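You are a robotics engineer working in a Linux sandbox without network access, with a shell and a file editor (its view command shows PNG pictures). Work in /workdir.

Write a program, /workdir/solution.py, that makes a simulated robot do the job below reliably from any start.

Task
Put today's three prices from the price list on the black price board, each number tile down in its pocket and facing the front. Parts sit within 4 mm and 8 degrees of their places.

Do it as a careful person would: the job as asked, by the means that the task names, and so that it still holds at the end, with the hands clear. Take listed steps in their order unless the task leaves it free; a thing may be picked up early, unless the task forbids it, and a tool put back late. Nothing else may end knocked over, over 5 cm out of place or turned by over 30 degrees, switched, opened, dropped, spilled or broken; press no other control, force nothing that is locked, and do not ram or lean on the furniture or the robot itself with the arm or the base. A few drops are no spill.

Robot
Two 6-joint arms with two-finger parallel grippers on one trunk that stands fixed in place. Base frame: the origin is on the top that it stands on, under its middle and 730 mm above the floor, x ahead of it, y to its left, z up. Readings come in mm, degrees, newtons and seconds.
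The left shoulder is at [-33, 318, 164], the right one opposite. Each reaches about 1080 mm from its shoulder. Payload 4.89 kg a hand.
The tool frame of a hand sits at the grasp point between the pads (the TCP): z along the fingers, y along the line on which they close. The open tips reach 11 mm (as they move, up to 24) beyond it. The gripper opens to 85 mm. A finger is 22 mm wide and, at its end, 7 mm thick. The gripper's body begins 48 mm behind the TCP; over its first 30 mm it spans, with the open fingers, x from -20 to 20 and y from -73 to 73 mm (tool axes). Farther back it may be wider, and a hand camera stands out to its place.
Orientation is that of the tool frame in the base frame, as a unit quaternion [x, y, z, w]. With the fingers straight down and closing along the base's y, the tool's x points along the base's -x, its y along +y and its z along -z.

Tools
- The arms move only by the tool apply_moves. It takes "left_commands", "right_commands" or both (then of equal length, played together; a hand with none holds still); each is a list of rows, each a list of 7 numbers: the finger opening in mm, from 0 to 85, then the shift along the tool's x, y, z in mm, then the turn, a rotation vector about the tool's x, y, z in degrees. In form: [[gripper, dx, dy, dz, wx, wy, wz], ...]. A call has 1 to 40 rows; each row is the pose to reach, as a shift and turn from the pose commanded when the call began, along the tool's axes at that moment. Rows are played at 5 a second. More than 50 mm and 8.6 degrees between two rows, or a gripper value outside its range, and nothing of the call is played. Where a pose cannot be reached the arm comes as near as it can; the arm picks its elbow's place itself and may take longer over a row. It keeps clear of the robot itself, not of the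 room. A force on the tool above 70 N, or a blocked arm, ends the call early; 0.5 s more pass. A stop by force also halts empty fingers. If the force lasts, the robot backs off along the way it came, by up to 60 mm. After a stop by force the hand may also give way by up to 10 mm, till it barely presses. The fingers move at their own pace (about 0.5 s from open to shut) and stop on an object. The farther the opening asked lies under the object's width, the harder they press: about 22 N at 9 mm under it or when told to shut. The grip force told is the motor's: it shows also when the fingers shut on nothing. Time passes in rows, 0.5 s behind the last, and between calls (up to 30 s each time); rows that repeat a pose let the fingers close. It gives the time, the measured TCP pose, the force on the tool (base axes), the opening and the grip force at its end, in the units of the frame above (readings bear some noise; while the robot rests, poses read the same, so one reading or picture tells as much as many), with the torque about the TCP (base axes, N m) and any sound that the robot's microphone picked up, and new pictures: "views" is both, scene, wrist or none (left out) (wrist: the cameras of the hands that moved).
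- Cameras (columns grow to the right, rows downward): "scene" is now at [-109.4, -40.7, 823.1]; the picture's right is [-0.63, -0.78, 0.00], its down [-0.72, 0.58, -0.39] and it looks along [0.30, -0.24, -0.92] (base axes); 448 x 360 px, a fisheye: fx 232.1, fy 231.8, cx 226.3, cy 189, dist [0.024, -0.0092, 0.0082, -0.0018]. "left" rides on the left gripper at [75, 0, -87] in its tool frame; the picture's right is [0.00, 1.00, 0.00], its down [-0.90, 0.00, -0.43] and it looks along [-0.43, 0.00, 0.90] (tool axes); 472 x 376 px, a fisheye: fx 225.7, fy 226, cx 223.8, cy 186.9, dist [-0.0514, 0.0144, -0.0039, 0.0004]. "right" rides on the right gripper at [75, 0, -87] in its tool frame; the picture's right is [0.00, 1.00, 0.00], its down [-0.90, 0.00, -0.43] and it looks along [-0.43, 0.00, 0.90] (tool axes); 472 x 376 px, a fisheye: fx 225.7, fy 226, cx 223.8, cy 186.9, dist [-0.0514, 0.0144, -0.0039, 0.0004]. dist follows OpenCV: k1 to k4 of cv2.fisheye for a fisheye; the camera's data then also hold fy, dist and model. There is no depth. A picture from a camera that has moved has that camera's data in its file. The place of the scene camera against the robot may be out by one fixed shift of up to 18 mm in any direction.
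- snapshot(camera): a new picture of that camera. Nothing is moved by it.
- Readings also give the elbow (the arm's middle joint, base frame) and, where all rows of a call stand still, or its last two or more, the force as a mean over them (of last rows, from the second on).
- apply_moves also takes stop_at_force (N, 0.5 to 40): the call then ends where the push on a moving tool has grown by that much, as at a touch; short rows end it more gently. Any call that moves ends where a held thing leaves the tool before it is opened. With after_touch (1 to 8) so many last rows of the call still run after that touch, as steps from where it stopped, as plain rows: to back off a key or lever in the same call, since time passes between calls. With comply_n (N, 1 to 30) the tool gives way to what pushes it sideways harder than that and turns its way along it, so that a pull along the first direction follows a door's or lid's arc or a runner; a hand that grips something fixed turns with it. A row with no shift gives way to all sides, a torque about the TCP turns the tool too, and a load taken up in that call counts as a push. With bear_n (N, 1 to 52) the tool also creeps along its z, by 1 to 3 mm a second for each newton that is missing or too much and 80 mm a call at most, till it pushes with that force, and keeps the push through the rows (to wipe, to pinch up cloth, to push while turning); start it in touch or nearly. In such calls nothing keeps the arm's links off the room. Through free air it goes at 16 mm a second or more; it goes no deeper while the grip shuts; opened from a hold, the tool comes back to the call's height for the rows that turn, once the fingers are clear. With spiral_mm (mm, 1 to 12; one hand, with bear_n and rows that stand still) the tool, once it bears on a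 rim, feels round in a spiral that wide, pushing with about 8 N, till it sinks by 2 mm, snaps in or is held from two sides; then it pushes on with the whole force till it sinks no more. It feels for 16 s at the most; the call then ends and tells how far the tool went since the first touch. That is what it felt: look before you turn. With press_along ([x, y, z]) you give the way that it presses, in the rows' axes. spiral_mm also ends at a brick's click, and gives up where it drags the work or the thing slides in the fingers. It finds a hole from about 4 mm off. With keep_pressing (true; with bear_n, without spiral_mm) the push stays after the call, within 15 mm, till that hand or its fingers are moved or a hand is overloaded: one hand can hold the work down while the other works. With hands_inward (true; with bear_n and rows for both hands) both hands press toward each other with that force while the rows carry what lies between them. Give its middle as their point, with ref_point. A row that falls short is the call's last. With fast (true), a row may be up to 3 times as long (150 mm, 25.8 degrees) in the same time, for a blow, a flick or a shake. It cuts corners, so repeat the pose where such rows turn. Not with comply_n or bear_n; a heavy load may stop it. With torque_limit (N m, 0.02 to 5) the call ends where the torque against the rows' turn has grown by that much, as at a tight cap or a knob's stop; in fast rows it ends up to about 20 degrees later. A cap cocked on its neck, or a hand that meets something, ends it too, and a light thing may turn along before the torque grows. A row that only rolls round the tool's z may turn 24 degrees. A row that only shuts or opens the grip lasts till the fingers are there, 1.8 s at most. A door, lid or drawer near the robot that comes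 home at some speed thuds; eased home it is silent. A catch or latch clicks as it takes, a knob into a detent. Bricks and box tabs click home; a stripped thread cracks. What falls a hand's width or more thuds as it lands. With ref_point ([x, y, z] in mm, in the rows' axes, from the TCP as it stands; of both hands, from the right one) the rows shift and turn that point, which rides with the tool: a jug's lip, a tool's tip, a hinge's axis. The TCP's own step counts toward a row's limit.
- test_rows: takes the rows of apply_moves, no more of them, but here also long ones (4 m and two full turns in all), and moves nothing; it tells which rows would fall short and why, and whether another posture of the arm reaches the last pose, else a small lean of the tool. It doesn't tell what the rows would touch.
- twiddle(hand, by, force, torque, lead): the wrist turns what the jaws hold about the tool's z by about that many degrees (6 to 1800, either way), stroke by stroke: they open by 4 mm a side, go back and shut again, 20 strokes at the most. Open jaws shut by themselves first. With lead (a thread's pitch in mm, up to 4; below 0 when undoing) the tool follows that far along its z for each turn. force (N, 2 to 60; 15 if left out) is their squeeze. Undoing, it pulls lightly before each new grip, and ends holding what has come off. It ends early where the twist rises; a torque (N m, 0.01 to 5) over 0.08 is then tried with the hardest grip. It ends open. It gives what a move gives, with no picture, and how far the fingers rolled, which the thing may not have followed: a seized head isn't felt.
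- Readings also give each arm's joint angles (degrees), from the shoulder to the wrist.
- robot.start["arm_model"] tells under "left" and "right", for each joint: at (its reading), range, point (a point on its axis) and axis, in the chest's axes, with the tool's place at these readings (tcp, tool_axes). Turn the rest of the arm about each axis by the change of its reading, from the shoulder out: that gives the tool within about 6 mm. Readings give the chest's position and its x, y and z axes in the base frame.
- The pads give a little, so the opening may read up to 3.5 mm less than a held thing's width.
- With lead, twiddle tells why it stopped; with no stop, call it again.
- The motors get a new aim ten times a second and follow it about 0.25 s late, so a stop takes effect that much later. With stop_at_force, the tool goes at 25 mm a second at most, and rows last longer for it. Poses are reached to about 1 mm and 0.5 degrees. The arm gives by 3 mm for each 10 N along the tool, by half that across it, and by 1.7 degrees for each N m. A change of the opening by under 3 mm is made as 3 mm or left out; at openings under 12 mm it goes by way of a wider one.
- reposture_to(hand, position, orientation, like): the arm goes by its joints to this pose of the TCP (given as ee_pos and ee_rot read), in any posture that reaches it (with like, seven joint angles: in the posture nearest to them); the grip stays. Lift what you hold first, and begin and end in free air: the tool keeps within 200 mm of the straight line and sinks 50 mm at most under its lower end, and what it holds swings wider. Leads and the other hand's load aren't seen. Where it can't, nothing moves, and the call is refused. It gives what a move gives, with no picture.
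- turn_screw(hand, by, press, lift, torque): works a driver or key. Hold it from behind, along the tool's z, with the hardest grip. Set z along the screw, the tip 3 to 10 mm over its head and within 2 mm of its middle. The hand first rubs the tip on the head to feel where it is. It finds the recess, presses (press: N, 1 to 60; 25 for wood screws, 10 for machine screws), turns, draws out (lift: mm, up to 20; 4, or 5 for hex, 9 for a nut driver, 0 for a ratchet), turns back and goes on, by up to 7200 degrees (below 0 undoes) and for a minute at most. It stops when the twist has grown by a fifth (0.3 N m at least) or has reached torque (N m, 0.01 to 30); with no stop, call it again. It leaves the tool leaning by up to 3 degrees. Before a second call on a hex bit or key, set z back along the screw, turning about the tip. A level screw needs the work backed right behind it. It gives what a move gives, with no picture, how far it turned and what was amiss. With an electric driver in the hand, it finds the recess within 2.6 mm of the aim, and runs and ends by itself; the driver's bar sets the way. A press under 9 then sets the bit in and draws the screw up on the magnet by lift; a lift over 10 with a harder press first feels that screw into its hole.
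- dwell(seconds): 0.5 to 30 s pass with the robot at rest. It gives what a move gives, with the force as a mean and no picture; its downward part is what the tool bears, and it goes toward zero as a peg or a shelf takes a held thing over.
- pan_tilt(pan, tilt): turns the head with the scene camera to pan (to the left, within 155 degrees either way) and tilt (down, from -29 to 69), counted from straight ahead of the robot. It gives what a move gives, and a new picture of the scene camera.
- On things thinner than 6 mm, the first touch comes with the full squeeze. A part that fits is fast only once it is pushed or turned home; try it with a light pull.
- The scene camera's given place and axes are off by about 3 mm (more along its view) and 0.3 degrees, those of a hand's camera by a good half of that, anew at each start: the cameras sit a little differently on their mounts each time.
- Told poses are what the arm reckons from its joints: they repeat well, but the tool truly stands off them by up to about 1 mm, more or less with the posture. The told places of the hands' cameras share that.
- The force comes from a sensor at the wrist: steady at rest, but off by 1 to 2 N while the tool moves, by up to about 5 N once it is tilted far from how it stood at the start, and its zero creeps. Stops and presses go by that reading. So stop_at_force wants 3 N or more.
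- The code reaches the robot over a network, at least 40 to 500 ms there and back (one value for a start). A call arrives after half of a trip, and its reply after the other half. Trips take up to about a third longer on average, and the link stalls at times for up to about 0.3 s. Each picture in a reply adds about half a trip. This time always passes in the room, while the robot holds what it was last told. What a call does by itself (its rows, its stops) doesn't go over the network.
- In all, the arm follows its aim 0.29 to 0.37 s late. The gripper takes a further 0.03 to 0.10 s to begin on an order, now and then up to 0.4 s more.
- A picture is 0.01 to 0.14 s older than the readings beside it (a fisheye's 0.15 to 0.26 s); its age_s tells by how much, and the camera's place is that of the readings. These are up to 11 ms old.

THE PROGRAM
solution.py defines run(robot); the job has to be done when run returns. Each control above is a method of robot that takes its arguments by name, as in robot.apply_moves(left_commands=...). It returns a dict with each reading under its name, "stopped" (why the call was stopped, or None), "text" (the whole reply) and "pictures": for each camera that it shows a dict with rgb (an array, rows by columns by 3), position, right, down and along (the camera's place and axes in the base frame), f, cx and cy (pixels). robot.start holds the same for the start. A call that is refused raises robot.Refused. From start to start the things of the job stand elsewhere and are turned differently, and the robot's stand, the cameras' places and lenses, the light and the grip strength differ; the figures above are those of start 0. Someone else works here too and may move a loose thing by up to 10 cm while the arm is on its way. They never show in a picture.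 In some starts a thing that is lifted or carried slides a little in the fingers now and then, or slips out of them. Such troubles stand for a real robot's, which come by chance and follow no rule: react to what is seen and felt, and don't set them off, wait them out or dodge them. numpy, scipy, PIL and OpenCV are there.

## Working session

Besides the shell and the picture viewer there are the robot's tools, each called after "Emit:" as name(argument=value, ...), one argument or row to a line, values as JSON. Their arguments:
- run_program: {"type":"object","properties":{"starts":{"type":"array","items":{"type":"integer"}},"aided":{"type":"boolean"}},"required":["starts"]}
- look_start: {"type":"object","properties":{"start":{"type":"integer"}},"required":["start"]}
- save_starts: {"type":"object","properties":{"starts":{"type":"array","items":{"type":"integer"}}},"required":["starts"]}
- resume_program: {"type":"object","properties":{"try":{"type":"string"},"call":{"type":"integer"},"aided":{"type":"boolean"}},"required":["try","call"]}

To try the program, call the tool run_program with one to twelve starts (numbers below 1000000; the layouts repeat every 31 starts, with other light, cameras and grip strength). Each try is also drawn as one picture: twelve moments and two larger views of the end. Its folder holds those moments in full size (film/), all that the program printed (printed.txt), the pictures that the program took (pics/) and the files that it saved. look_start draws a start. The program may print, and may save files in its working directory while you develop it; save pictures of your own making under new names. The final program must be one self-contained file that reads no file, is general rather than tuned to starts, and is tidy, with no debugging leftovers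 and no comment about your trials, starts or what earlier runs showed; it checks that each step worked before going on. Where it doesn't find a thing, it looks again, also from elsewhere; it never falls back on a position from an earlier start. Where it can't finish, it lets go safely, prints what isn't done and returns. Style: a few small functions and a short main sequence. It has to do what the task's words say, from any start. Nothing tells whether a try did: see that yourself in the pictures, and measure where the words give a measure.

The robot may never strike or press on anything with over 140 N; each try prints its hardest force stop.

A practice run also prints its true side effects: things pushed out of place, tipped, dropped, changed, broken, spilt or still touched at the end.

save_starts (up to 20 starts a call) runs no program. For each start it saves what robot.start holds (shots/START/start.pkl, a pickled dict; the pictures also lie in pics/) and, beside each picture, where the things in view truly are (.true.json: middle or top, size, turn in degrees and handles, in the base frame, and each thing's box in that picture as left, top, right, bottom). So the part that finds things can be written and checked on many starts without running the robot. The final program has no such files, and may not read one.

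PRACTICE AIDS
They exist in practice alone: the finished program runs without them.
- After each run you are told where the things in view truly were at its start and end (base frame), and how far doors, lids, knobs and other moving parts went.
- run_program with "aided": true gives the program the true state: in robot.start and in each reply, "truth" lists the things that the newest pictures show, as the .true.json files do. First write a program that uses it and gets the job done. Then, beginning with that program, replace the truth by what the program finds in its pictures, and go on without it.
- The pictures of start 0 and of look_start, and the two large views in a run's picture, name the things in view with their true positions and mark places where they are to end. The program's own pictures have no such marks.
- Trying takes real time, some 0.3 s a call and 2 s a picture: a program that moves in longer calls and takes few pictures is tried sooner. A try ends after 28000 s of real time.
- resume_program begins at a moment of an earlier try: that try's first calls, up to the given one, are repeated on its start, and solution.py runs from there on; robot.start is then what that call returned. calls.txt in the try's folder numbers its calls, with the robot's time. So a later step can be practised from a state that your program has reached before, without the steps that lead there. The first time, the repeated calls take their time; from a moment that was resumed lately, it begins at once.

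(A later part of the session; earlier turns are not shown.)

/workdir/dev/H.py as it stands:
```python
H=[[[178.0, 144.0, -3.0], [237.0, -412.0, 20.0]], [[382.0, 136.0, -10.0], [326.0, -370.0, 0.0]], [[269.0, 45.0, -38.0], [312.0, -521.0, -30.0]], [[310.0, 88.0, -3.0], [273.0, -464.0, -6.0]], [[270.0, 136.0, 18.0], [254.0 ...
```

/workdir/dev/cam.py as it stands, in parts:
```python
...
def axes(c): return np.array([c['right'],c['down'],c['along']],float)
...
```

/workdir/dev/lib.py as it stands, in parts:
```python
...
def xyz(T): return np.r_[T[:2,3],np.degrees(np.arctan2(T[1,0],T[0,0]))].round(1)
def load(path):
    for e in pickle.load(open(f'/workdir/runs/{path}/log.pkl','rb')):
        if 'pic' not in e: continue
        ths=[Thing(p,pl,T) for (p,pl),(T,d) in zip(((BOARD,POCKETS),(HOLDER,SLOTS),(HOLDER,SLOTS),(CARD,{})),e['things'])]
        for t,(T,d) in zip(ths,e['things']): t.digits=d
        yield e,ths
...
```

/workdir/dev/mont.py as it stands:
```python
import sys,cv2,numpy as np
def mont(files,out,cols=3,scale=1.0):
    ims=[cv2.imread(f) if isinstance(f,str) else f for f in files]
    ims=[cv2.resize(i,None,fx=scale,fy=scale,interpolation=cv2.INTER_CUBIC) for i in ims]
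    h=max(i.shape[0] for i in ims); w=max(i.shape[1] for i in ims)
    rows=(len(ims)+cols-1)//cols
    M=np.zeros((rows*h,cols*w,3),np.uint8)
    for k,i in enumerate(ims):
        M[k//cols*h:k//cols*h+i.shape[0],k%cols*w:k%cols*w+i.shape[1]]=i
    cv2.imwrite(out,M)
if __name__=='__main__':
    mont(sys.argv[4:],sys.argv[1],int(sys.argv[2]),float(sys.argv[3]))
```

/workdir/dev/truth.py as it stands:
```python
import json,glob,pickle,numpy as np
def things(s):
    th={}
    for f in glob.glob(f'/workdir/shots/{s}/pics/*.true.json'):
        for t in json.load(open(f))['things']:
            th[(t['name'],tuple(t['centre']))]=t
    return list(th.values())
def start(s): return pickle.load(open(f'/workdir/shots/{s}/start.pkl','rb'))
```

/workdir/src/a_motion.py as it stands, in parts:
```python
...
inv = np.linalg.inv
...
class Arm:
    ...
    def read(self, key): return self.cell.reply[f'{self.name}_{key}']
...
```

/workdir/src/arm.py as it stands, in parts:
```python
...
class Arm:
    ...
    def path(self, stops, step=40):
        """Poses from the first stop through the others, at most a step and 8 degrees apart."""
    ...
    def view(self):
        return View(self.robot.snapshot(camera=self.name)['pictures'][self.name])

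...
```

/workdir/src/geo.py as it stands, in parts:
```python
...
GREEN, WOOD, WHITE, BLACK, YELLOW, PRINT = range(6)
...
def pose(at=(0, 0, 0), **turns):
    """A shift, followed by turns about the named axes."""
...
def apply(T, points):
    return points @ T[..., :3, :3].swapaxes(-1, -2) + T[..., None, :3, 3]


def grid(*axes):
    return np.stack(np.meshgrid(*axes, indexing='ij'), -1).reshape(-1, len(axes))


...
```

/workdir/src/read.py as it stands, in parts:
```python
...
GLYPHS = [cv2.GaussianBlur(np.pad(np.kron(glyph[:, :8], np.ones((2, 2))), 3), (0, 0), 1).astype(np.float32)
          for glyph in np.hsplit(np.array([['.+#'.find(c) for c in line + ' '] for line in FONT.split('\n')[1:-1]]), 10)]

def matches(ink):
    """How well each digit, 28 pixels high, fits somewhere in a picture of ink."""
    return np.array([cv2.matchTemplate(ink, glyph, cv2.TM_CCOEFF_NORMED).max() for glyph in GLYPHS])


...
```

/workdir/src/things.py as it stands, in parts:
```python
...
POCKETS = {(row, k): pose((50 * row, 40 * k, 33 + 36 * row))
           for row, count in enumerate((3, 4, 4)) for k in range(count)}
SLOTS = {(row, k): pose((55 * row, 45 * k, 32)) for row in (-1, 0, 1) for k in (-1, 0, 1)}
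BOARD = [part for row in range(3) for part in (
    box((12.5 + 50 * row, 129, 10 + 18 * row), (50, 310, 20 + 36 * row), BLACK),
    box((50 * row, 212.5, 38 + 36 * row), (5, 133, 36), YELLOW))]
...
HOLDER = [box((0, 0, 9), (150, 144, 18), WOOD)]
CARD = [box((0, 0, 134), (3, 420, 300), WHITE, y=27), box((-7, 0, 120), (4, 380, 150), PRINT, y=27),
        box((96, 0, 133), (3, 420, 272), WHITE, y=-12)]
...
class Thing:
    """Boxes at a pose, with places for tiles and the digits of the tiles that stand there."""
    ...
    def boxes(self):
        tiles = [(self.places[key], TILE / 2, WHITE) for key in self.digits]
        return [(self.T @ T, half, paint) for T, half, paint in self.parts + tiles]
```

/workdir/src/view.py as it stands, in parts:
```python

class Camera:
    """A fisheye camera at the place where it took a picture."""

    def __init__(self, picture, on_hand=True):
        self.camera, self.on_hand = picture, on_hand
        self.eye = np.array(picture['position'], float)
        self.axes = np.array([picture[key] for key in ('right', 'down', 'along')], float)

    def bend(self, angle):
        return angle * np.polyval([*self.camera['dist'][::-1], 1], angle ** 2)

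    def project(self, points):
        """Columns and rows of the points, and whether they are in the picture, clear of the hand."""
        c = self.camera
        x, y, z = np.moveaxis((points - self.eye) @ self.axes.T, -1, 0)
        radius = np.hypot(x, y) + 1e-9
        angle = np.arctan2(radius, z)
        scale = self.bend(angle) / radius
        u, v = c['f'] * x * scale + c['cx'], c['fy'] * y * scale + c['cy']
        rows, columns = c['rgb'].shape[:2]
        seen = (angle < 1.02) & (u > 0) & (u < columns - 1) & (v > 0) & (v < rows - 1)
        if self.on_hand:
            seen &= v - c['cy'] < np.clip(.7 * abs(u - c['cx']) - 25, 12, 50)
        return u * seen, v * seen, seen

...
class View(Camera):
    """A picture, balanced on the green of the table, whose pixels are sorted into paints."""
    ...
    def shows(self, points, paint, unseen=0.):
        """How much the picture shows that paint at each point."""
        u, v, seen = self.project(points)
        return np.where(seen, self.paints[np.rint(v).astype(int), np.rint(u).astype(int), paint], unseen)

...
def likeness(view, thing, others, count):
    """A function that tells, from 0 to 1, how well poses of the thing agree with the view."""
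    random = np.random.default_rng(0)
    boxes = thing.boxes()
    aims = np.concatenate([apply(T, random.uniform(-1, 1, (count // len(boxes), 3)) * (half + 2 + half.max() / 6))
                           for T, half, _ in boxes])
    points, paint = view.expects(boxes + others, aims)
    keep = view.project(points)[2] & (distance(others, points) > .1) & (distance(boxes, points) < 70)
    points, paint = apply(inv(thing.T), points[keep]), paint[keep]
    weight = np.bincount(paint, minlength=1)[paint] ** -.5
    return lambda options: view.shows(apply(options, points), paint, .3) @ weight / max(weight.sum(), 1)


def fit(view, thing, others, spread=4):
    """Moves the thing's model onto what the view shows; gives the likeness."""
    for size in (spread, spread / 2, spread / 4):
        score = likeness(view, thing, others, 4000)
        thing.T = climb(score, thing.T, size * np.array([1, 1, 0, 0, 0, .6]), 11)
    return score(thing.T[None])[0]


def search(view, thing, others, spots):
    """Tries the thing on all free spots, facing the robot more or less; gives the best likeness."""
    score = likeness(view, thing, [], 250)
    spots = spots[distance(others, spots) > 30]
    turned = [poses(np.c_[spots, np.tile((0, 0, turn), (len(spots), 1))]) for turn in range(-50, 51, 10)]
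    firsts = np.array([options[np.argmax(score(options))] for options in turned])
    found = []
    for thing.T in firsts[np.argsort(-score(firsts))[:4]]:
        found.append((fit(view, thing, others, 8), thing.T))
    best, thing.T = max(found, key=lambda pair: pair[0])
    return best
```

View /workdir/view/a.png

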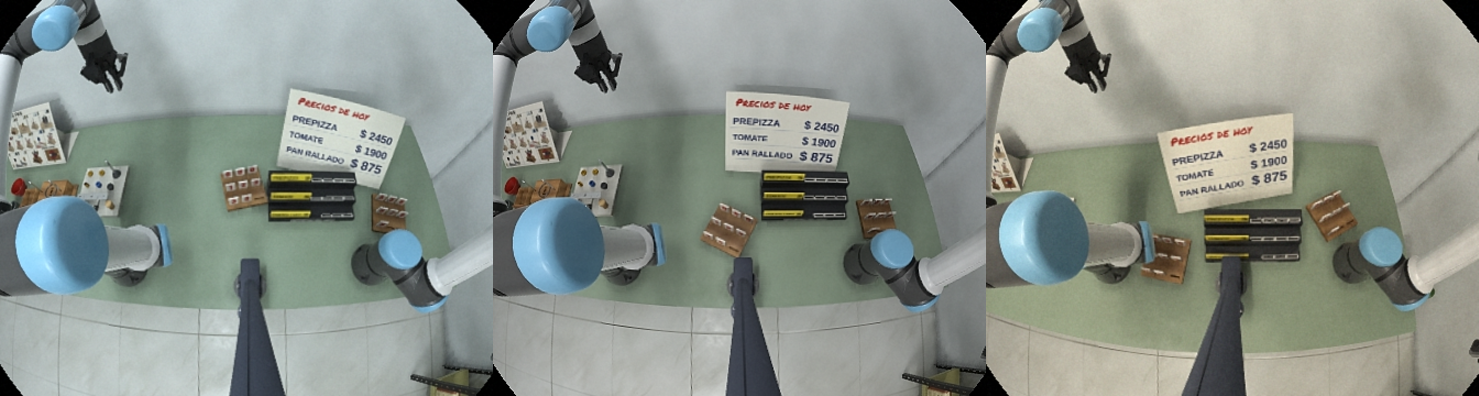

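```bash
cd /workdir && python - <<'E'
s=open('src/view.py').read()
old=s[s.index("    weight = np.bincount(paint"):s.index("def fit(")]
new='''    members = paint[:, None] == np.arange(PRINT + 1)
    counts = members.sum(0)
    weights = np.sqrt(counts) / max(np.sqrt(counts).sum(), 1)

    def score(options):
        agreement = view.shows(apply(options, points), paint, .3) @ members / np.maximum(counts, 1)
        return np.exp(np.log(.05 + .95 * agreement) @ weights) * (len(points) > count / 10)
    return score


'''
s=s.replace(old,new); open('src/view.py','w').write(s)
E
cat > dev/p3.py <<'E'
exec(open('/workdir/dev/lib.py').read())
import json,truth
from multiprocessing import Pool
SP=grid(np.arange(0,680,15.),np.arange(-690,450,15.),[0.])
def scene(d):
    f=sorted(glob.glob(d+'/pics/*scene.png'))[-1]; c=json.load(open(f[:-3]+'json')); c=c.get('camera',c)
    c['rgb']=cv2.imread(f)[...,::-1]; return c
def one(d):
    s=int(d.split('start')[1])%31; t0=time.time()
    v=View(pickle.load(open(d+'/log.pkl','rb'))[0][2]['pictures']['scene'] if '011' in d else scene(d),False)
    others=[]; out=[]
    for parts,places in ((BOARD,POCKETS),(HOLDER,SLOTS),(HOLDER,SLOTS),(CARD,None),(HOLDER,SLOTS)):
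        th=Thing(parts,places or {},pose((300,-130,0)))
        if parts is HOLDER: th.digits=dict.fromkeys(SLOTS)
        sc=search(v,th,others,SP); others+=th.boxes(); out.append((xyz(th.T),round(float(sc),2)))
    li=[t for t in truth.things(s) if t['name']=='price list'][0]
    hs=sorted(out[1:3],key=lambda o:-o[0][1])
    print(s,out[0][0].round().tolist(),out[0][1],'|',*[f'{(o[0]-h).round()} {o[1]}' for o,h in zip(hs,H[s])],'|',(out[3][0]+[29,0,0]-[*li['centre'][:2],li['yaw']+90]).round(),out[3][1],'false',out[4][0].round()[:2],out[4][1],round(time.time()-t0,1),flush=True)
with Pool(2) as p: p.map(one,sorted(glob.glob('runs/011_*')+glob.glob('runs/013_*')))
E
head -c 700 $(ls runs/013_start20/pics/*scene.json | tail -1); OMP_NUM_THREADS=1 OPENBLAS_NUM_THREADS=1 python dev/p3.py
```

```text
{"position": [-93.0, -0.2, 824.6], "right": [-0.0023, -1.0, 0.0], "down": [-0.9129, 0.0021, -0.4082], "along": [0.4082, -0.0009, -0.9129], "f": 232.1, "cx": 226.3, "cy": 189.0, "fy": 231.8, "dist": [0.024, -0.0092, 0.0082, -0.0018], "model": "fisheye", "age_s": 0.184}0 [227.0, -239.0, -0.0] 0.64 | [-13.  10.   0.] 0.75 [-7. 11.  2.] 0.72 | [-12.  15.   0.] 0.9 false [ 227. -393.] 0.77 8.7
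11 [96.0, -186.0, 0.0] 0.64 | [ 6. 12.  2.] 0.63 [ 9. 13.  1.] 0.73 | [8. 9. 1.] 0.89 false [ 243. -345.] 0.8 8.9
1 [238.0, -249.0, 2.0] 0.61 | [-6.  5.  0.] 0.79 [-8.  2.  1.] 0.73 | [-7.  5.  2.] 0.87 false [ 510. -341.] 0.3 8.5
2 [234.0, -346.0, 2.0] 0.6 | [-9.  5.  1.] 0.75 [-9.  9.  0.] 0.67 | [-11.  13.   1.] 0.87 false [110. 387.] 0.24 8.8
10 [254.0, -356.0, 2.0] 0.64 | [11. -6.  1.] 0.76 [16. -5. -0.] 0.68 | [ 18. -11.   2.] 0.86 false [347.  43.] 0.24 8.7
3 [250.0, -352.0, 2.0] 0.63 | [ 8. -2.  0.] 0.77 [13. -3.  0.] 0.61 | [28. -4. -7.] 0.85 false [135. 414.] 0.27 9.3
4 [128.0, -245.0, -0.0] 0.6 | [-10.   1.   0.] 0.79 [-13.   6.  -0.] 0.71 | [-9.  0. -0.] 0.88 false [261. 138.] 0.81 8.3
7 [250.0, -246.0, 3.0] 0.61 | [ 2.  7. -0.] 0.79 [ 3. 11.  1.] 0.71 | [ 1.  7. -0.] 0.87 false [ 315. -412.] 0.79 8.6
5 [252.0, -344.0, 1.0] 0.66 | [13.  5.  1.] 0.78 [14.  7.  2.] 0.64 | [12.  5.  1.] 0.89 false [407.  92.] 0.36 8.3
8 [231.0, -247.0, 1.0] 0.62 | [-12.  -0.   1.] 0.74 [-11.   6.   1.] 0.72 | [-6.  2.  0.] 0.87 false [ 378. -374.] 0.27 8.4
6 [238.0, -344.0, 1.0] 0.62 | [-0.  6. -0.] 0.77 [2. 7. 1.] 0.63 | [-1.  2. -0.] 0.87 false [285.  74.] 0.74 8.5
9 [235.0, -242.0, -0.0] 0.63 | [-6.  4.  0.] 0.76 [-8.  9.  1.] 0.72 | [-6.  4.  0.] 0.87 false [413. 162.] 0.34 8.1
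0 [225.0, -239.0, -0.0] 0.63 | [-12.  10.   0.] 0.76 [-9. 11.  2.] 0.72 | [-9. 14.  1.] 0.89 false [ 226. -394.] 0.75 8.6
19 [93.0, -207.0, -0.0] 0.65 | [  3. -11.   2.] 0.65 [ 4. -6.  1.] 0.73 | [  9. -17.   0.] 0.9 false [115. 209.] 0.36 8.1
11 [96.0, -186.0, 1.0] 0.64 | [ 6. 12. -0.] 0.63 [ 9. 14.  0.] 0.73 | [12.  8.  1.] 0.89 false [ 243. -345.] 0.8 8.2
20 [238.0, -352.0, 1.0] 0.64 | [-0. -1.  1.] 0.77 [ 3. -6. -1.] 0.6 | [ 6.  6. -0.] 0.89 false [410.  -9.] 0.32 8.0
15 [232.0, -253.0, 0.0] 0.62 | [-10.  -6.   0.] 0.79 [-9. -2.  0.] 0.74 | [-7. -4. -1.] 0.89 false [426. -49.] 0.36 8.4
22 [246.0, -351.0, 1.0] 0.63 | [ 5. -7.  0.] 0.78 [ 9. -3. -0.] 0.73 | [ 4. -2.  2.] 0.87 false [ 416. -429.] 0.28 8.4
24 [190.0, -393.0, 0.0] 0.65 | [-1.  7.  0.] 0.78 [4. 3. 0.] 0.63 | [-1.  8.  1.] 0.87 false [ 313. -563.] 0.63 8.5
3 [246.0, -352.0, 1.0] 0.63 | [ 7. -3. -1.] 0.77 [12. -3.  0.] 0.59 | [29. -6. -7.] 0.85 false [138. 418.] 0.29 8.6
27 [255.0, -139.0, 1.0] 0.65 | [15. 11.  1.] 0.71 [14. 11.  0.] 0.74 | [19. 14.  2.] 0.88 false [173. 192.] 0.57 8.2
29 [241.0, -348.0, 1.0] 0.63 | [0. 0. 0.] 0.77 [ 5.  2. -0.] 0.61 | [ 3.  2. -0.] 0.88 false [128. 373.] 0.27 8.6
```

```bash
cd /workdir && python - <<'E'
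import sys; sys.path.insert(0,'dev')
import truth,numpy as np
st=truth.start(0); print(st['arm_model']['left']['point'],st['arm_model']['left']['axis'][1],st['arm_model']['left']['at'])
E
grep -h -m3 -o "test_rows.\{0,200\}" runs/013_start29/calls.txt | head -3; grep -h -i "spiral\|sank" -r runs/009_start0/printed.txt runs/010_start0/printed.txt | head -5 | cut -c1-300
```

```text
[[60.0, 420.0, 0.0], [-33.4, 318.4, 0.0], [-33.4, 318.4, 0.0], [108.2, 366.3, 418.9], [396.6, 101.3, 402.7], [310.7, 7.8, 402.7], [384.3, -59.7, 302.6]] [0.6765, 0.7364, 0.0] [42.57, 9.73, 0.0, 82.64, 92.33, 90.06, 42.57]
test_rows
test_rows
test_rows
```

```bash
cd /workdir && rm src/a_motion.py && cat > src/geo.py <<'E'
"""Sets the prices of the price list on the price board, tile by tile.

Lengths are in mm and angles in degrees. Poses are 4 x 4 matrices.
A thing's x points to its back, its y to its left and its z up.
"""
from functools import cache
from itertools import islice, pairwise, product

import cv2
import numpy as np
from numpy.linalg import inv, norm
from scipy.spatial.transform import Rotation


class Unfinished(Exception):
    """The job cannot be carried on."""


class Mishap(Exception):
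    """A step went wrong. If a tile is astray, the argument is the point where it was last."""


# ---------------------------------------------------------------- geometry

GREEN, WOOD, WHITE, BLACK, YELLOW, PRINT = range(6)
UP = np.array([0., 0., 1.])


def pose(at=(0, 0, 0), **turns):
    """A shift, followed by turns about the named axes."""
    T = np.eye(4)
    T[:3, 3] = at
    for axis, angle in turns.items():
        T[:3, :3] = T[:3, :3] @ Rotation.from_euler(axis, angle, degrees=True).as_matrix()
    return T


def poses(vectors):
    """Poses from rows of a shift and a rotation vector."""
    vectors = np.array(vectors, float)
    T = np.tile(np.eye(4), (len(vectors), 1, 1))
    T[:, :3, 3] = vectors[:, :3]
    T[:, :3, :3] = Rotation.from_rotvec(vectors[:, 3:], degrees=True).as_matrix()
    return T


def vector(T):
    return np.r_[T[:3, 3], Rotation.from_matrix(T[:3, :3]).as_rotvec(degrees=True)]


def apart(A, B):
    """How far two poses lie apart, with a degree counted as a millimetre."""
    return norm(vector(inv(A) @ B))


def raised(T, rise):
    return pose(rise * UP) @ T


def apply(T, points):
    return points @ T[..., :3, :3].swapaxes(-1, -2) + T[..., None, :3, 3]


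def grid(*axes):
    return np.stack(np.meshgrid(*axes, indexing='ij'), -1).reshape(-1, len(axes))


def box(centre, size, paint=BLACK, **turns):
    return pose(centre, **turns), np.array(size) / 2, paint


def surface(boxes, spacing):
    """Points all over the boxes."""
    points = []
    for T, half, _ in boxes:
        unit = grid(*[np.linspace(-1, 1, int(2 * h / spacing) + 2) for h in half])
        points.append(apply(T, unit[abs(unit).max(1) == 1] * half))
    return np.concatenate(points)


def cast(boxes, eye, rays):
    """How far each ray goes till it meets a box or the table, and the paint there."""
    depth = eye[2] / np.maximum(-rays[:, 2], 1e-3)
    paint = np.full(len(rays), GREEN)
    for T, half, colour in boxes:
        to = T[:3, 3] - eye
        near = np.flatnonzero(rays @ to > (np.sqrt(to @ to - half @ half) if to @ to > half @ half else -np.inf))
        along = rays[near] @ T[:3, :3] + 1e-9
        middle, spread = to @ T[:3, :3] / along, half / abs(along)
        enter, leave = (middle - spread).max(1), (middle + spread).min(1)
        hit = (0 < enter) & (enter < leave) & (enter < depth[near])
        depth[near[hit]], paint[near[hit]] = enter[hit], colour
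    return depth, paint


def distance(boxes, points):
    """Distance of each point from the nearest box; zero inside one."""
    least, columns = np.full(len(points), np.inf), np.ascontiguousarray(points.T)
    for T, half, _ in boxes:
        out = abs(T[:3, :3].T @ (columns - T[:3, 3:])) - half[:, None]
        least = np.minimum(least, (np.maximum(out, 0) ** 2).sum(0))
    return np.sqrt(least)


def room(boxes, points):
    """The least room between the points and the boxes or the table."""
    points = points.reshape(-1, 3)
    return min(distance(boxes, points).min(), points[:, 2].min())
E
cat > src/things.py <<'E'


# ---------------------------------------------------------------- the things

TILE = np.array([5., 32., 50.])
POCKETS = {(row, k): pose((50 * row, 40 * k, 33 + 36 * row))
           for row, count in enumerate((3, 4, 4)) for k in range(count)}
SLOTS = {(row, k): pose((55 * row, 45 * k, 32)) for row in (-1, 0, 1) for k in (-1, 0, 1)}
BOARD = [part for row in range(3) for part in (
    box((12.5 + 50 * row, 129, 10 + 18 * row), (50, 310, 20 + 36 * row)),
    box((50 * row, 212.5, 38 + 36 * row), (5, 133, 36), YELLOW))]
BOARD += [part for T in POCKETS.values() for part in (
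    box(T[:3, 3] - 13 * UP, (13, 39.5, .2), WHITE), box(T[:3, 3] - 13 * UP, (7.5, 34, .3)))]
HOLDER = [box((0, 0, 9), (150, 144, 18), WOOD)]
CARD = [box((0, 0, 134), (3, 420, 300), WHITE, y=27), box((-7, 0, 120), (4, 380, 150), PRINT, y=27),
        box((96, 0, 133), (3, 420, 272), WHITE, y=-12)]
PRICE_COLUMN = pose((-4.5, -125, 125), y=27)


class Thing:
    """Boxes at a pose, with places for tiles. digits holds the tiles that stand there: None till one is read."""

    def __init__(self, parts, places, T, digits=()):
        self.parts, self.places, self.T, self.digits = parts, places, T, dict(digits)

    def place(self, key):
        return self.T @ self.places[key]

    def boxes(self, without=None):
        tiles = [(self.places[key], TILE / 2, WHITE) for key in self.digits if key != without]
        return [(self.T @ T, half, paint) for T, half, paint in self.parts + tiles]
E
python - <<'E'
s=open('/workdir/src/view.py').read()
s=s.replace("\n\nclass Camera:","\n\n# ---------------------------------------------------------------- seeing\n\nclass Camera:",1)
old=s[s.index("def search("):]
new='''def search(view, thing, others, spots):
    """Tries the thing on all free spots, facing the robot more or less; gives the best likeness."""
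    score = likeness(view, thing, [], 250)
    spots = spots[distance(others, spots) > 30]
    turned = [poses(np.c_[spots, np.tile((0, 0, turn), (len(spots), 1))]) for turn in range(-60, 61, 10)]
    firsts = np.array([options[np.argmax(score(options))] for options in turned])
    found = []
    for thing.T in firsts[np.argsort(-score(firsts))[:4]]:
        found.append((fit(view, thing, others) * (distance(others, thing.T[None, :3, 3])[0] > 30), thing.T))
    best, thing.T = max(found, key=lambda pair: pair[0])
    return best
'''
s=s.replace(old,new).replace("def fit(view, thing, others, spread=4):","def fit(view, thing, others):").replace("for size in (spread, spread / 2, spread / 4):","for size in (9, 4, 2):")
s=s.replace("""    def bend(self, angle):
        return angle * np.polyval([*self.camera['dist'][::-1], 1], angle ** 2)

""","").replace("scale = self.bend(angle) / radius","scale = angle * np.polyval([*c['dist'][::-1], 1], angle ** 2) / radius")
open('/workdir/src/view.py','w').write(s)
s=open('/workdir/src/read.py').read()
s=s.replace("\n\nFONT =","\n\n# ---------------------------------------------------------------- reading digits\n\nFONT =",1)
s=s[:s.index("def matches(")]+'''def digit_in(ink, least):
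    """The digit, 28 pixels high, that clearly fits best somewhere in a picture of ink, or None."""
    scores = [cv2.matchTemplate(ink, glyph, cv2.TM_CCOEFF_NORMED).max() for glyph in GLYPHS]
    second, best = np.sort(scores)[-2:]
    return int(np.argmax(scores)) if best > max(least, second + .025) else None


def read_tile(view, T):
    """The digit of a tile whose front the view shows at just that pose, or None."""
    front = T @ pose((-TILE[0] / 2, 0, 7.5))
    to_eye = view.eye - front[:3, 3]
    if -front[:3, 0] @ to_eye < .25 * norm(to_eye):
        return None
    face = view.face(front, np.arange(15, -16, -1.), np.arange(21, -22, -1.))
    return digit_in(1 - face[..., 1] / face[..., 0], .87)


def read_list(view, card):
    """The digits of the list, keyed like the pockets: by the line from below and the place from the right."""
    red = view.face(card.T @ PRICE_COLUMN, np.arange(95, -95, -1.), np.arange(100, -100, -1.))[..., 0]
    ink = 1 - red / cv2.morphologyEx(red, cv2.MORPH_CLOSE, np.ones((15, 15)))
    blots = cv2.connectedComponentsWithStats((ink > .5).astype(np.uint8))[2][1:, :4].tolist()
    lines = {}
    for x, y, w, h in sorted((blot for blot in blots if max(blot[2], 24) < blot[3] < 50), reverse=True):
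        line = lines.setdefault(next((top for top in lines if abs(top - y) < 20), y), [])
        if not line or line[-1][0] - x - w < .28 * h:
            cut = cv2.getRectSubPix(ink, (round(1.15 * h), round(1.35 * h)), (x + w / 2 - .5, y + h / 2 - .5))
            line.append((x, digit_in(cv2.resize(cut, (25, 38)), .7)))
    return {(row, k): digit for row, top in enumerate(sorted(lines, reverse=True))
            for k, (_, digit) in enumerate(lines[top])}
'''
open('/workdir/src/read.py','w').write(s)
E
cat > src/arm.py <<'E'


# ---------------------------------------------------------------- an arm

DOWN = pose(y=180)
HOVER = 70
TRAVEL_GAP = 12


def reach_of_tips(opening):
    return 24 - 13 * (opening / 85) ** 2.7


@cache
def hand_shape(opening):
    """Points on the fingers, the linkage, the body and the camera, in the tool frame."""
    tip, gap = reach_of_tips(opening), opening / 2
    fingers = [box((0, side * (gap + thick / 2), tip - back), (22, thick, long))
               for side in (-1, 1) for thick, back, long in ((7, 2.5, 5), (14, 22, 34))]
    links = [part for side in (-1, 1) for part in (
        box((0, side * (gap + 18), tip - 46), (34, 36, 18)), box((0, side * (gap / 2 + 32), -40), (42, 54, 18)))]
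    body = [box((0, 0, -64), (48, 150, 36)), box((20, 0, -102), (156, 92, 50))]
    return np.r_[surface(fingers, 7), surface(links, 13), surface(body, 18)]


def backed(T, way):
    return T @ pose(-way * UP)


def slant(T):
    """Angle between a tool pose's fingers and straight down."""
    return np.degrees(np.arccos(np.clip(-T[2, 2], -1, 1)))


class Arm:
    """One arm. It moves on arcs round its base, with the wrist's roll kept within its range."""

    def __init__(self, robot, name):
        self.robot, self.name, self.reply, self.opening = robot, name, robot.start, 18
        self.base = np.array(robot.start['arm_model'][name]['point'][0]) * (1, 1, 0)
        self.side = np.sign(self.base[1])
        self.first_tool, self.first_camera = self.tool(), Camera(robot.start['pictures'][name])
        self.mount = apply(inv(self.first_tool), self.first_camera.eye[None])[0]

    def reading(self, key):
        return self.reply[f'{self.name}_{key}']

    def tool(self):
        T = pose(self.reading('ee_pos'))
        T[:3, :3] = Rotation.from_quat(self.reading('ee_rot')).as_matrix()
        return T

    def polar(self, T):
        """Radius, bearing and height about the base, and the turn away from the easiest wrist."""
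        x, y, z = T[:3, 3] - self.base
        bearing = np.degrees(np.arctan2(y, x))
        return np.r_[np.hypot(x, y), bearing, z, vector(pose(z=-bearing - 20 * self.side) @ T @ DOWN)[3:]]

    def cartesian(self, radius, bearing, height, *turn):
        upright = pose(self.base, z=bearing) @ pose((radius, 0, height), z=20 * self.side)
        return upright @ poses([(0, 0, 0, *(turn or (0, 0, 0)))])[0] @ DOWN

    def path(self, stops, step=40):
        """Poses from the first stop through the others, at most a step and 8 degrees apart."""
        path = []
        for a, b in pairwise(map(self.polar, stops)):
            d = b - a
            length = norm([d[0], np.radians(d[1]) * max(a[0], b[0]), d[2]])
            count = int(max(length / step, (abs(d[1]) + norm(d[3:])) / 8)) + 1
            path += [self.cartesian(*(a + d * k / count)) for k in range(1, count + 1)]
        return path

    def wrist(self, T):
        """The middles of balls, 55 mm in radius, that hold the wrist's joints with the tool at T."""
        centre, offset = backed(T, 242)[:3, 3], -134 * self.side
        x, y, _ = centre - self.base
        heading = np.arctan2(y, x) - np.arcsin(np.clip(offset / np.hypot(x, y), -1, 1))
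        across = np.array([-np.sin(heading), np.cos(heading), 0])
        inward = np.cross(across, T[:3, 2])
        row = centre + 100 * inward / norm(inward) - np.outer((0, .5, 1, 1.3), offset * across)
        return np.r_[row, [centre, centre + 75 * T[:3, 2]]]

    def room(self, boxes, path, shape):
        """The least room that a shape in the tool frame and the wrist have along the poses."""
        return min(room(boxes, apply(np.array(path), shape)), room(boxes, np.array([*map(self.wrist, path)])) - 55)

    def aloft(self, T):
        radius, bearing, height, _, _, roll = self.polar(T)
        return self.cartesian(max(radius, 380), bearing, max(height, 380), 0, 0, roll)

    def route(self, boxes, shape, start, goal, before=(), after=(), floor=0):
        """Stops on a way that is clear and within reach, as are the stops before and after it, or None."""
        gap = max(min(TRAVEL_GAP, self.room(boxes, [start, goal], shape)) - 1, 0)
        ends = ([raised(T, max(floor + height - T[2, 3], 0)) for T in (start, goal)] for height in range(90, 400, 40))
        clear = (pair for pair in ends if self.room(boxes, self.path([start, *pair, goal], 20), shape) > gap)
        lowest = next(clear, None)
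        for pair in [lowest] * bool(lowest) + [[self.aloft(start), self.aloft(goal)]]:
            if (self.room(boxes, self.path([start, *pair, goal], 20), shape) > gap
                    and self.reaches([*before, *pair, goal, *after])):
                return [*pair, goal]
        return None

    def rows(self, path):
        back = inv(self.tool())
        return {f'{self.name}_commands': [[self.opening, *vector(back @ T).tolist()] for T in path]}

    def reaches(self, stops):
        stops = [self.tool(), *stops]
        rows = []
        for leg in pairwise(stops):
            path = self.path(leg)
            rows += path[::-(len(path) // (40 // len(stops) + 1) + 1)][::-1][-(40 // (len(stops) - 1)):]
        try:
            return 'short' not in self.robot.test_rows(**self.rows(rows))['text']
        except self.robot.Refused:
            return False

    def play(self, path, **options):
        """Plays the poses in one call; tells whether it ran to its end."""
        self.reply = self.robot.apply_moves(**self.rows(path), **options)
        return not self.reply['stopped']

    def move(self, *stops, step=40):
        """Goes from stop to stop; tells whether it arrived."""
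        for stop in stops:
            while apart(self.tool(), stop) > 4:
                path = self.path([self.tool(), stop], step)[:18]
                if not self.play(path + path[-1:] * 2) or apart(self.tool(), path[-1]) > 4:
                    return False
        return True

    def feel(self, goal, step):
        """Goes slowly toward the goal till it touches something; gives the way that is left."""
        self.play(self.path([self.tool(), goal], step), stop_at_force=4)
        return norm((self.tool() - goal)[:3, 3])

    def grip(self, opening):
        self.opening = opening
        self.play([self.tool()] * 4)

    def holds(self):
        return self.opening == 0 and self.reading('opening') > 1

    def sees(self, T, points):
        """Whether the hand's camera would have all the points in view with the tool at T."""
        return self.first_camera.project(apply(self.first_tool @ inv(T), points))[2].all()

    def view(self):
        return View(self.robot.snapshot(camera=self.name)['pictures'][self.name])
E
cat > src/cell.py <<'E'


# ---------------------------------------------------------------- the robot among the things

SPOTS = grid(np.arange(0, 680, 15.), np.arange(-720, 450, 15.), [0.])
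FRONT_VIEWS = [(away, azimuth, 48) for away in (210, 280) for azimuth in (0, -30, 30, -55, 55)]


class Cell:
    """The two arms, of which one at most is over the table, and what is known of the things."""

    def __init__(self, robot):
        self.robot, self.things, self.arm = robot, [], None
        self.arms = [Arm(robot, 'left'), Arm(robot, 'right')]

    def boxes(self, without=None):
        return [part for thing in self.things if thing is not without for part in thing.boxes()]

    def go(self, goal, load=None):
        """Takes the working hand to the goal, by a higher way if it is stopped. load is its shape with a tile."""
        arm = self.arm
        shape = hand_shape(arm.opening) if load is None else load
        for floor in (0, 120, 240):
            stops = arm.route(self.boxes(), shape, arm.tool(), goal, floor=floor)
            arrived = stops and arm.move(*stops)
            if load is not None and not arm.holds():
                raise Mishap(arm.tool()[:3, 3])
            if arrived:
                return
        raise Unfinished(f'the {arm.name} arm finds no free way')

    def use(self, arm):
        """Swings the working arm out of the way and this one, if any, in."""
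        if arm is self.arm:
            return
        if self.arm:
            self.go(self.arm.cartesian(380, -10, 450) if self.arm.side > 0 else self.arm.cartesian(290, 10, 560))
        for swinging, place in ((self.arm, (270, 157, 600)), (arm, (290, 10, 560))):
            if swinging and swinging.side < 0 and not swinging.move(swinging.cartesian(*place)):
                raise Unfinished('the right arm is blocked')
        self.arm = arm

    def arms_for(self, point):
        """Brings in the arms that may reach the point one after the other, the likelier first."""
        for arm in sorted(self.arms, key=lambda arm: norm(point - arm.base) - 250 * (arm is self.arm)):
            if norm(point - arm.base) < 950:
                self.use(arm)
                yield arm

    def look(self, points, eye):
        """A view of the points from the eye's place, or None if the working arm cannot take it."""
        arm, boxes, shape = self.arm, self.boxes(), hand_shape(self.arm.opening)
        x, y, _ = points.mean(0) - eye
        aimed, now = pose(eye, z=np.degrees(np.arctan2(y, x))), arm.polar(arm.tool())
        options = [aimed @ pose(y=-tilt, z=turn) @ DOWN @ pose(-arm.mount)
                   for tilt in (0, 25, 50) for turn in range(0, 360, 45)]
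        options = [T for T in options if arm.sees(T, points) and arm.room(boxes, [T], shape) > 2 * TRAVEL_GAP]
        for T in sorted(options, key=lambda T: 2 * slant(T) + norm((arm.polar(T) - now)[3:]))[:4]:
            stops = arm.route(boxes, shape, arm.tool(), T, after=[arm.aloft(T)])
            if stops:
                return arm.view() if arm.move(*stops) else None
        return None

    def views(self, T, points, angles):
        """Views of the points from round about them: each by distance, azimuth from T's front and elevation."""
        middle = points.mean(0)
        for _ in self.arms_for(middle):
            for away, azimuth, elevation in angles:
                view = self.look(points, middle - away * (T @ pose(z=azimuth, y=elevation))[:3, 0])
                if view:
                    yield view

    def refit(self, view, thing):
        """Corrects the thing's pose by the view; tells whether the view shows it well enough for that."""
        before = thing.T
        if fit(view, thing, self.boxes(thing)) < .6 or apart(before, thing.T) > 40:
            thing.T = before
        return thing.T is not before

    def overview(self, pan=0):
        self.use(None)
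        return View(self.robot.pan_tilt(pan=pan, tilt=66)['pictures']['scene'], on_hand=False)

    def survey(self):
        """Finds the board, the tile holders and the price list from above."""
        for self.arm in self.arms:
            self.use(None)
        for pan in (0, -20, 20):
            self.scene, self.things = self.overview(pan), []
            for parts, places, least in ((BOARD, POCKETS, .45), *[(HOLDER, SLOTS, .45)] * 2, (CARD, {}, .6)):
                thing = Thing(parts, places, pose((300, -130, 0)), dict.fromkeys(places if parts is HOLDER else ()))
                if search(self.scene, thing, self.boxes(), SPOTS) > least:
                    self.things.append(thing)
            if len(self.things) == 4:
                self.board, *self.holders, self.card = self.things
                return
        raise Unfinished('the board, the two tile holders and the price list were not all found')

    def review(self):
        """Looks from above again and follows what has been moved. The fixed board tells the camera's error."""
        self.scene, twin = self.overview(), Thing(BOARD, POCKETS, self.board.T, self.board.digits)
        fit(self.scene, twin, self.boxes(self.board))
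        self.scene.eye += (self.board.T - twin.T)[:3, 3]
        for thing in (*self.holders, self.card):
            twin = Thing(thing.parts, thing.places, thing.T, thing.digits)
            near = SPOTS[norm(SPOTS - thing.T[:3, 3], axis=1) < 160]
            if search(self.scene, twin, self.boxes(thing), near) > .45 and apart(twin.T, thing.T) > 12:
                thing.T = twin.T

    def read_prices(self):
        """The digit that each pocket is to show."""
        column = self.card.T @ PRICE_COLUMN
        points = apply(column, grid([0], [-80, 90], [-95, 90]))
        for view in self.views(self.card.T, points, list(product((260, 330), (0, -20, 20), (47, 62)))):
            self.refit(view, self.card)
            digits = read_list(view, self.card)
            if digits.keys() == POCKETS.keys() and None not in digits.values():
                return digits
        raise Unfinished('the price list could not be read')

    def read_tiles(self, thing):
        """Reads the thing's unread tiles and forgets those that are not there; tells whether it saw the thing."""
        def unread():
            return [key for key, digit in thing.digits.items() if digit is None]
        seen, upper = False, grid([-TILE[0] / 2], (-9, 0, 9), (10, 15, 20))
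        points = np.concatenate([apply(thing.place(key), grid([0], [-16, 16], [0, 25])) for key in unread()])
        for view in islice(self.views(thing.T, points, FRONT_VIEWS), 6):
            if not self.refit(view, thing):
                continue
            seen = True
            for key in unread():
                thing.digits[key] = read_tile(view, thing.place(key))
                bare = sum(view.shows(apply(thing.place(key), upper), paint).mean() for paint in (WOOD, GREEN))
                if thing.digits[key] is None and bare > .9:
                    del thing.digits[key]
            if not unread():
                break
        return seen
E
cat > src/loose.py <<'E'


# ---------------------------------------------------------------- finding a loose tile

RING_VIEWS = [(230, azimuth, 55) for azimuth in (0, 120, 240)] + [(230, 0, 85)] + [
    (250, azimuth, 55) for azimuth in (60, 180, 300)]
STANCES = [pose(), pose(x=90), pose(y=90)]
FLIPS = [pose(), pose(x=180), pose(y=180), pose(z=180)]


class Evidence:
    """Where a view shows white that no known thing explains (1), and where it shows no white (-1)."""

    def __init__(self, view, boxes):
        self.view, shape = view, view.rgb.shape[:2]
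        side = np.arange(-1.3, 1.3, .003)
        rays = Rotation.from_rotvec(grid(side, side, [0.])).apply(UP) @ view.axes
        u, v, seen = view.project(view.eye + rays)
        pixels = np.rint(v[seen]).astype(int), np.rint(u[seen]).astype(int)
        self.depth, explained = np.zeros(shape), np.zeros(shape, np.uint8)
        self.depth[pixels], paint = cast(boxes, view.eye, rays[seen])
        explained[pixels] = np.isin(paint, (WHITE, PRINT, YELLOW))
        self.depth = cv2.dilate(self.depth, np.ones((3, 3)))
        self.votes = 2 * view.paints[..., WHITE] - 1
        self.votes[(cv2.dilate(explained, np.ones((7, 7))) > 0) & (self.votes > 0)] = 0

    def at(self, points):
        """The votes on a tile's being at the points; none where they are hidden."""
        u, v, seen = self.view.project(points)
        pixels = np.rint(v).astype(int), np.rint(u).astype(int)
        return self.votes[pixels] * (seen & (norm(points - self.view.eye, axis=-1) < self.depth[pixels] + 3))


def tile_skin():
    """Points on a tile's six sides, and their outward normals, each as long as its share of the area."""
    points, normals = [], []
    for axis, sign in product(range(3), (-1, 1)):
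        ticks = [(np.arange(count) + .5) / count - .5 for count in (2, 8, 12)]
        ticks[axis] = [sign / 2]
        side = grid(*ticks) * TILE
        points.append(side)
        normals.append(np.tile(sign * np.eye(3)[axis] * TILE.prod() / TILE[axis] / len(side), (len(side), 1)))
    return np.concatenate(points), np.concatenate(normals)


def coverage(evidence, options):
    """For each pose of a tile, the area in mm² of unexplained white that it covers, less that of other paints."""
    points, normals = tile_skin()
    points, normals, total = apply(options, points), normals @ options[:, :3, :3].swapaxes(1, 2), 0
    for item in evidence:
        rays = item.view.eye - points
        total += (item.at(points) * np.maximum((normals * rays).sum(-1), 0) / norm(rays, axis=-1)).sum(-1)
    return total / len(evidence)


def at_rest(T, boxes):
    """The pose set level if it nearly is, and then down on what lies below if it nearly is."""
    axis = np.argmax(abs(T[2, :3]))
    if abs(T[2, axis]) < np.cos(np.radians(13)):
        return T
    T = T.copy()
    T[:3, :3] = Rotation.align_vectors(UP, T[:3, axis] * np.sign(T[2, axis]))[0].as_matrix() @ T[:3, :3]
    drop = cast(boxes, T[:3, 3] + 5 * UP, -UP[None])[0][0] - 5 - TILE[axis] / 2
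    return raised(T, -drop) if abs(drop) < 6 else T


def fit_tile(evidence, boxes, near):
    """The pose of the tile that best explains the views round about a point, and the area that it explains."""
    side = np.arange(-160, 161, 4.)
    cells = grid(near[0] + side, near[1] + side, np.arange(2, 150, 4.))
    votes = np.maximum(np.mean([item.at(cells) for item in evidence], 0) - .3, 0)
    cells, votes = cells[votes > 0], votes[votes > 0]
    if not len(cells):
        return pose(near), 0
    density = gaussian_filter(np.histogramdd(cells, 40, weights=votes)[0], 1)
    return None
E
echo
```

```text
(no output)
```

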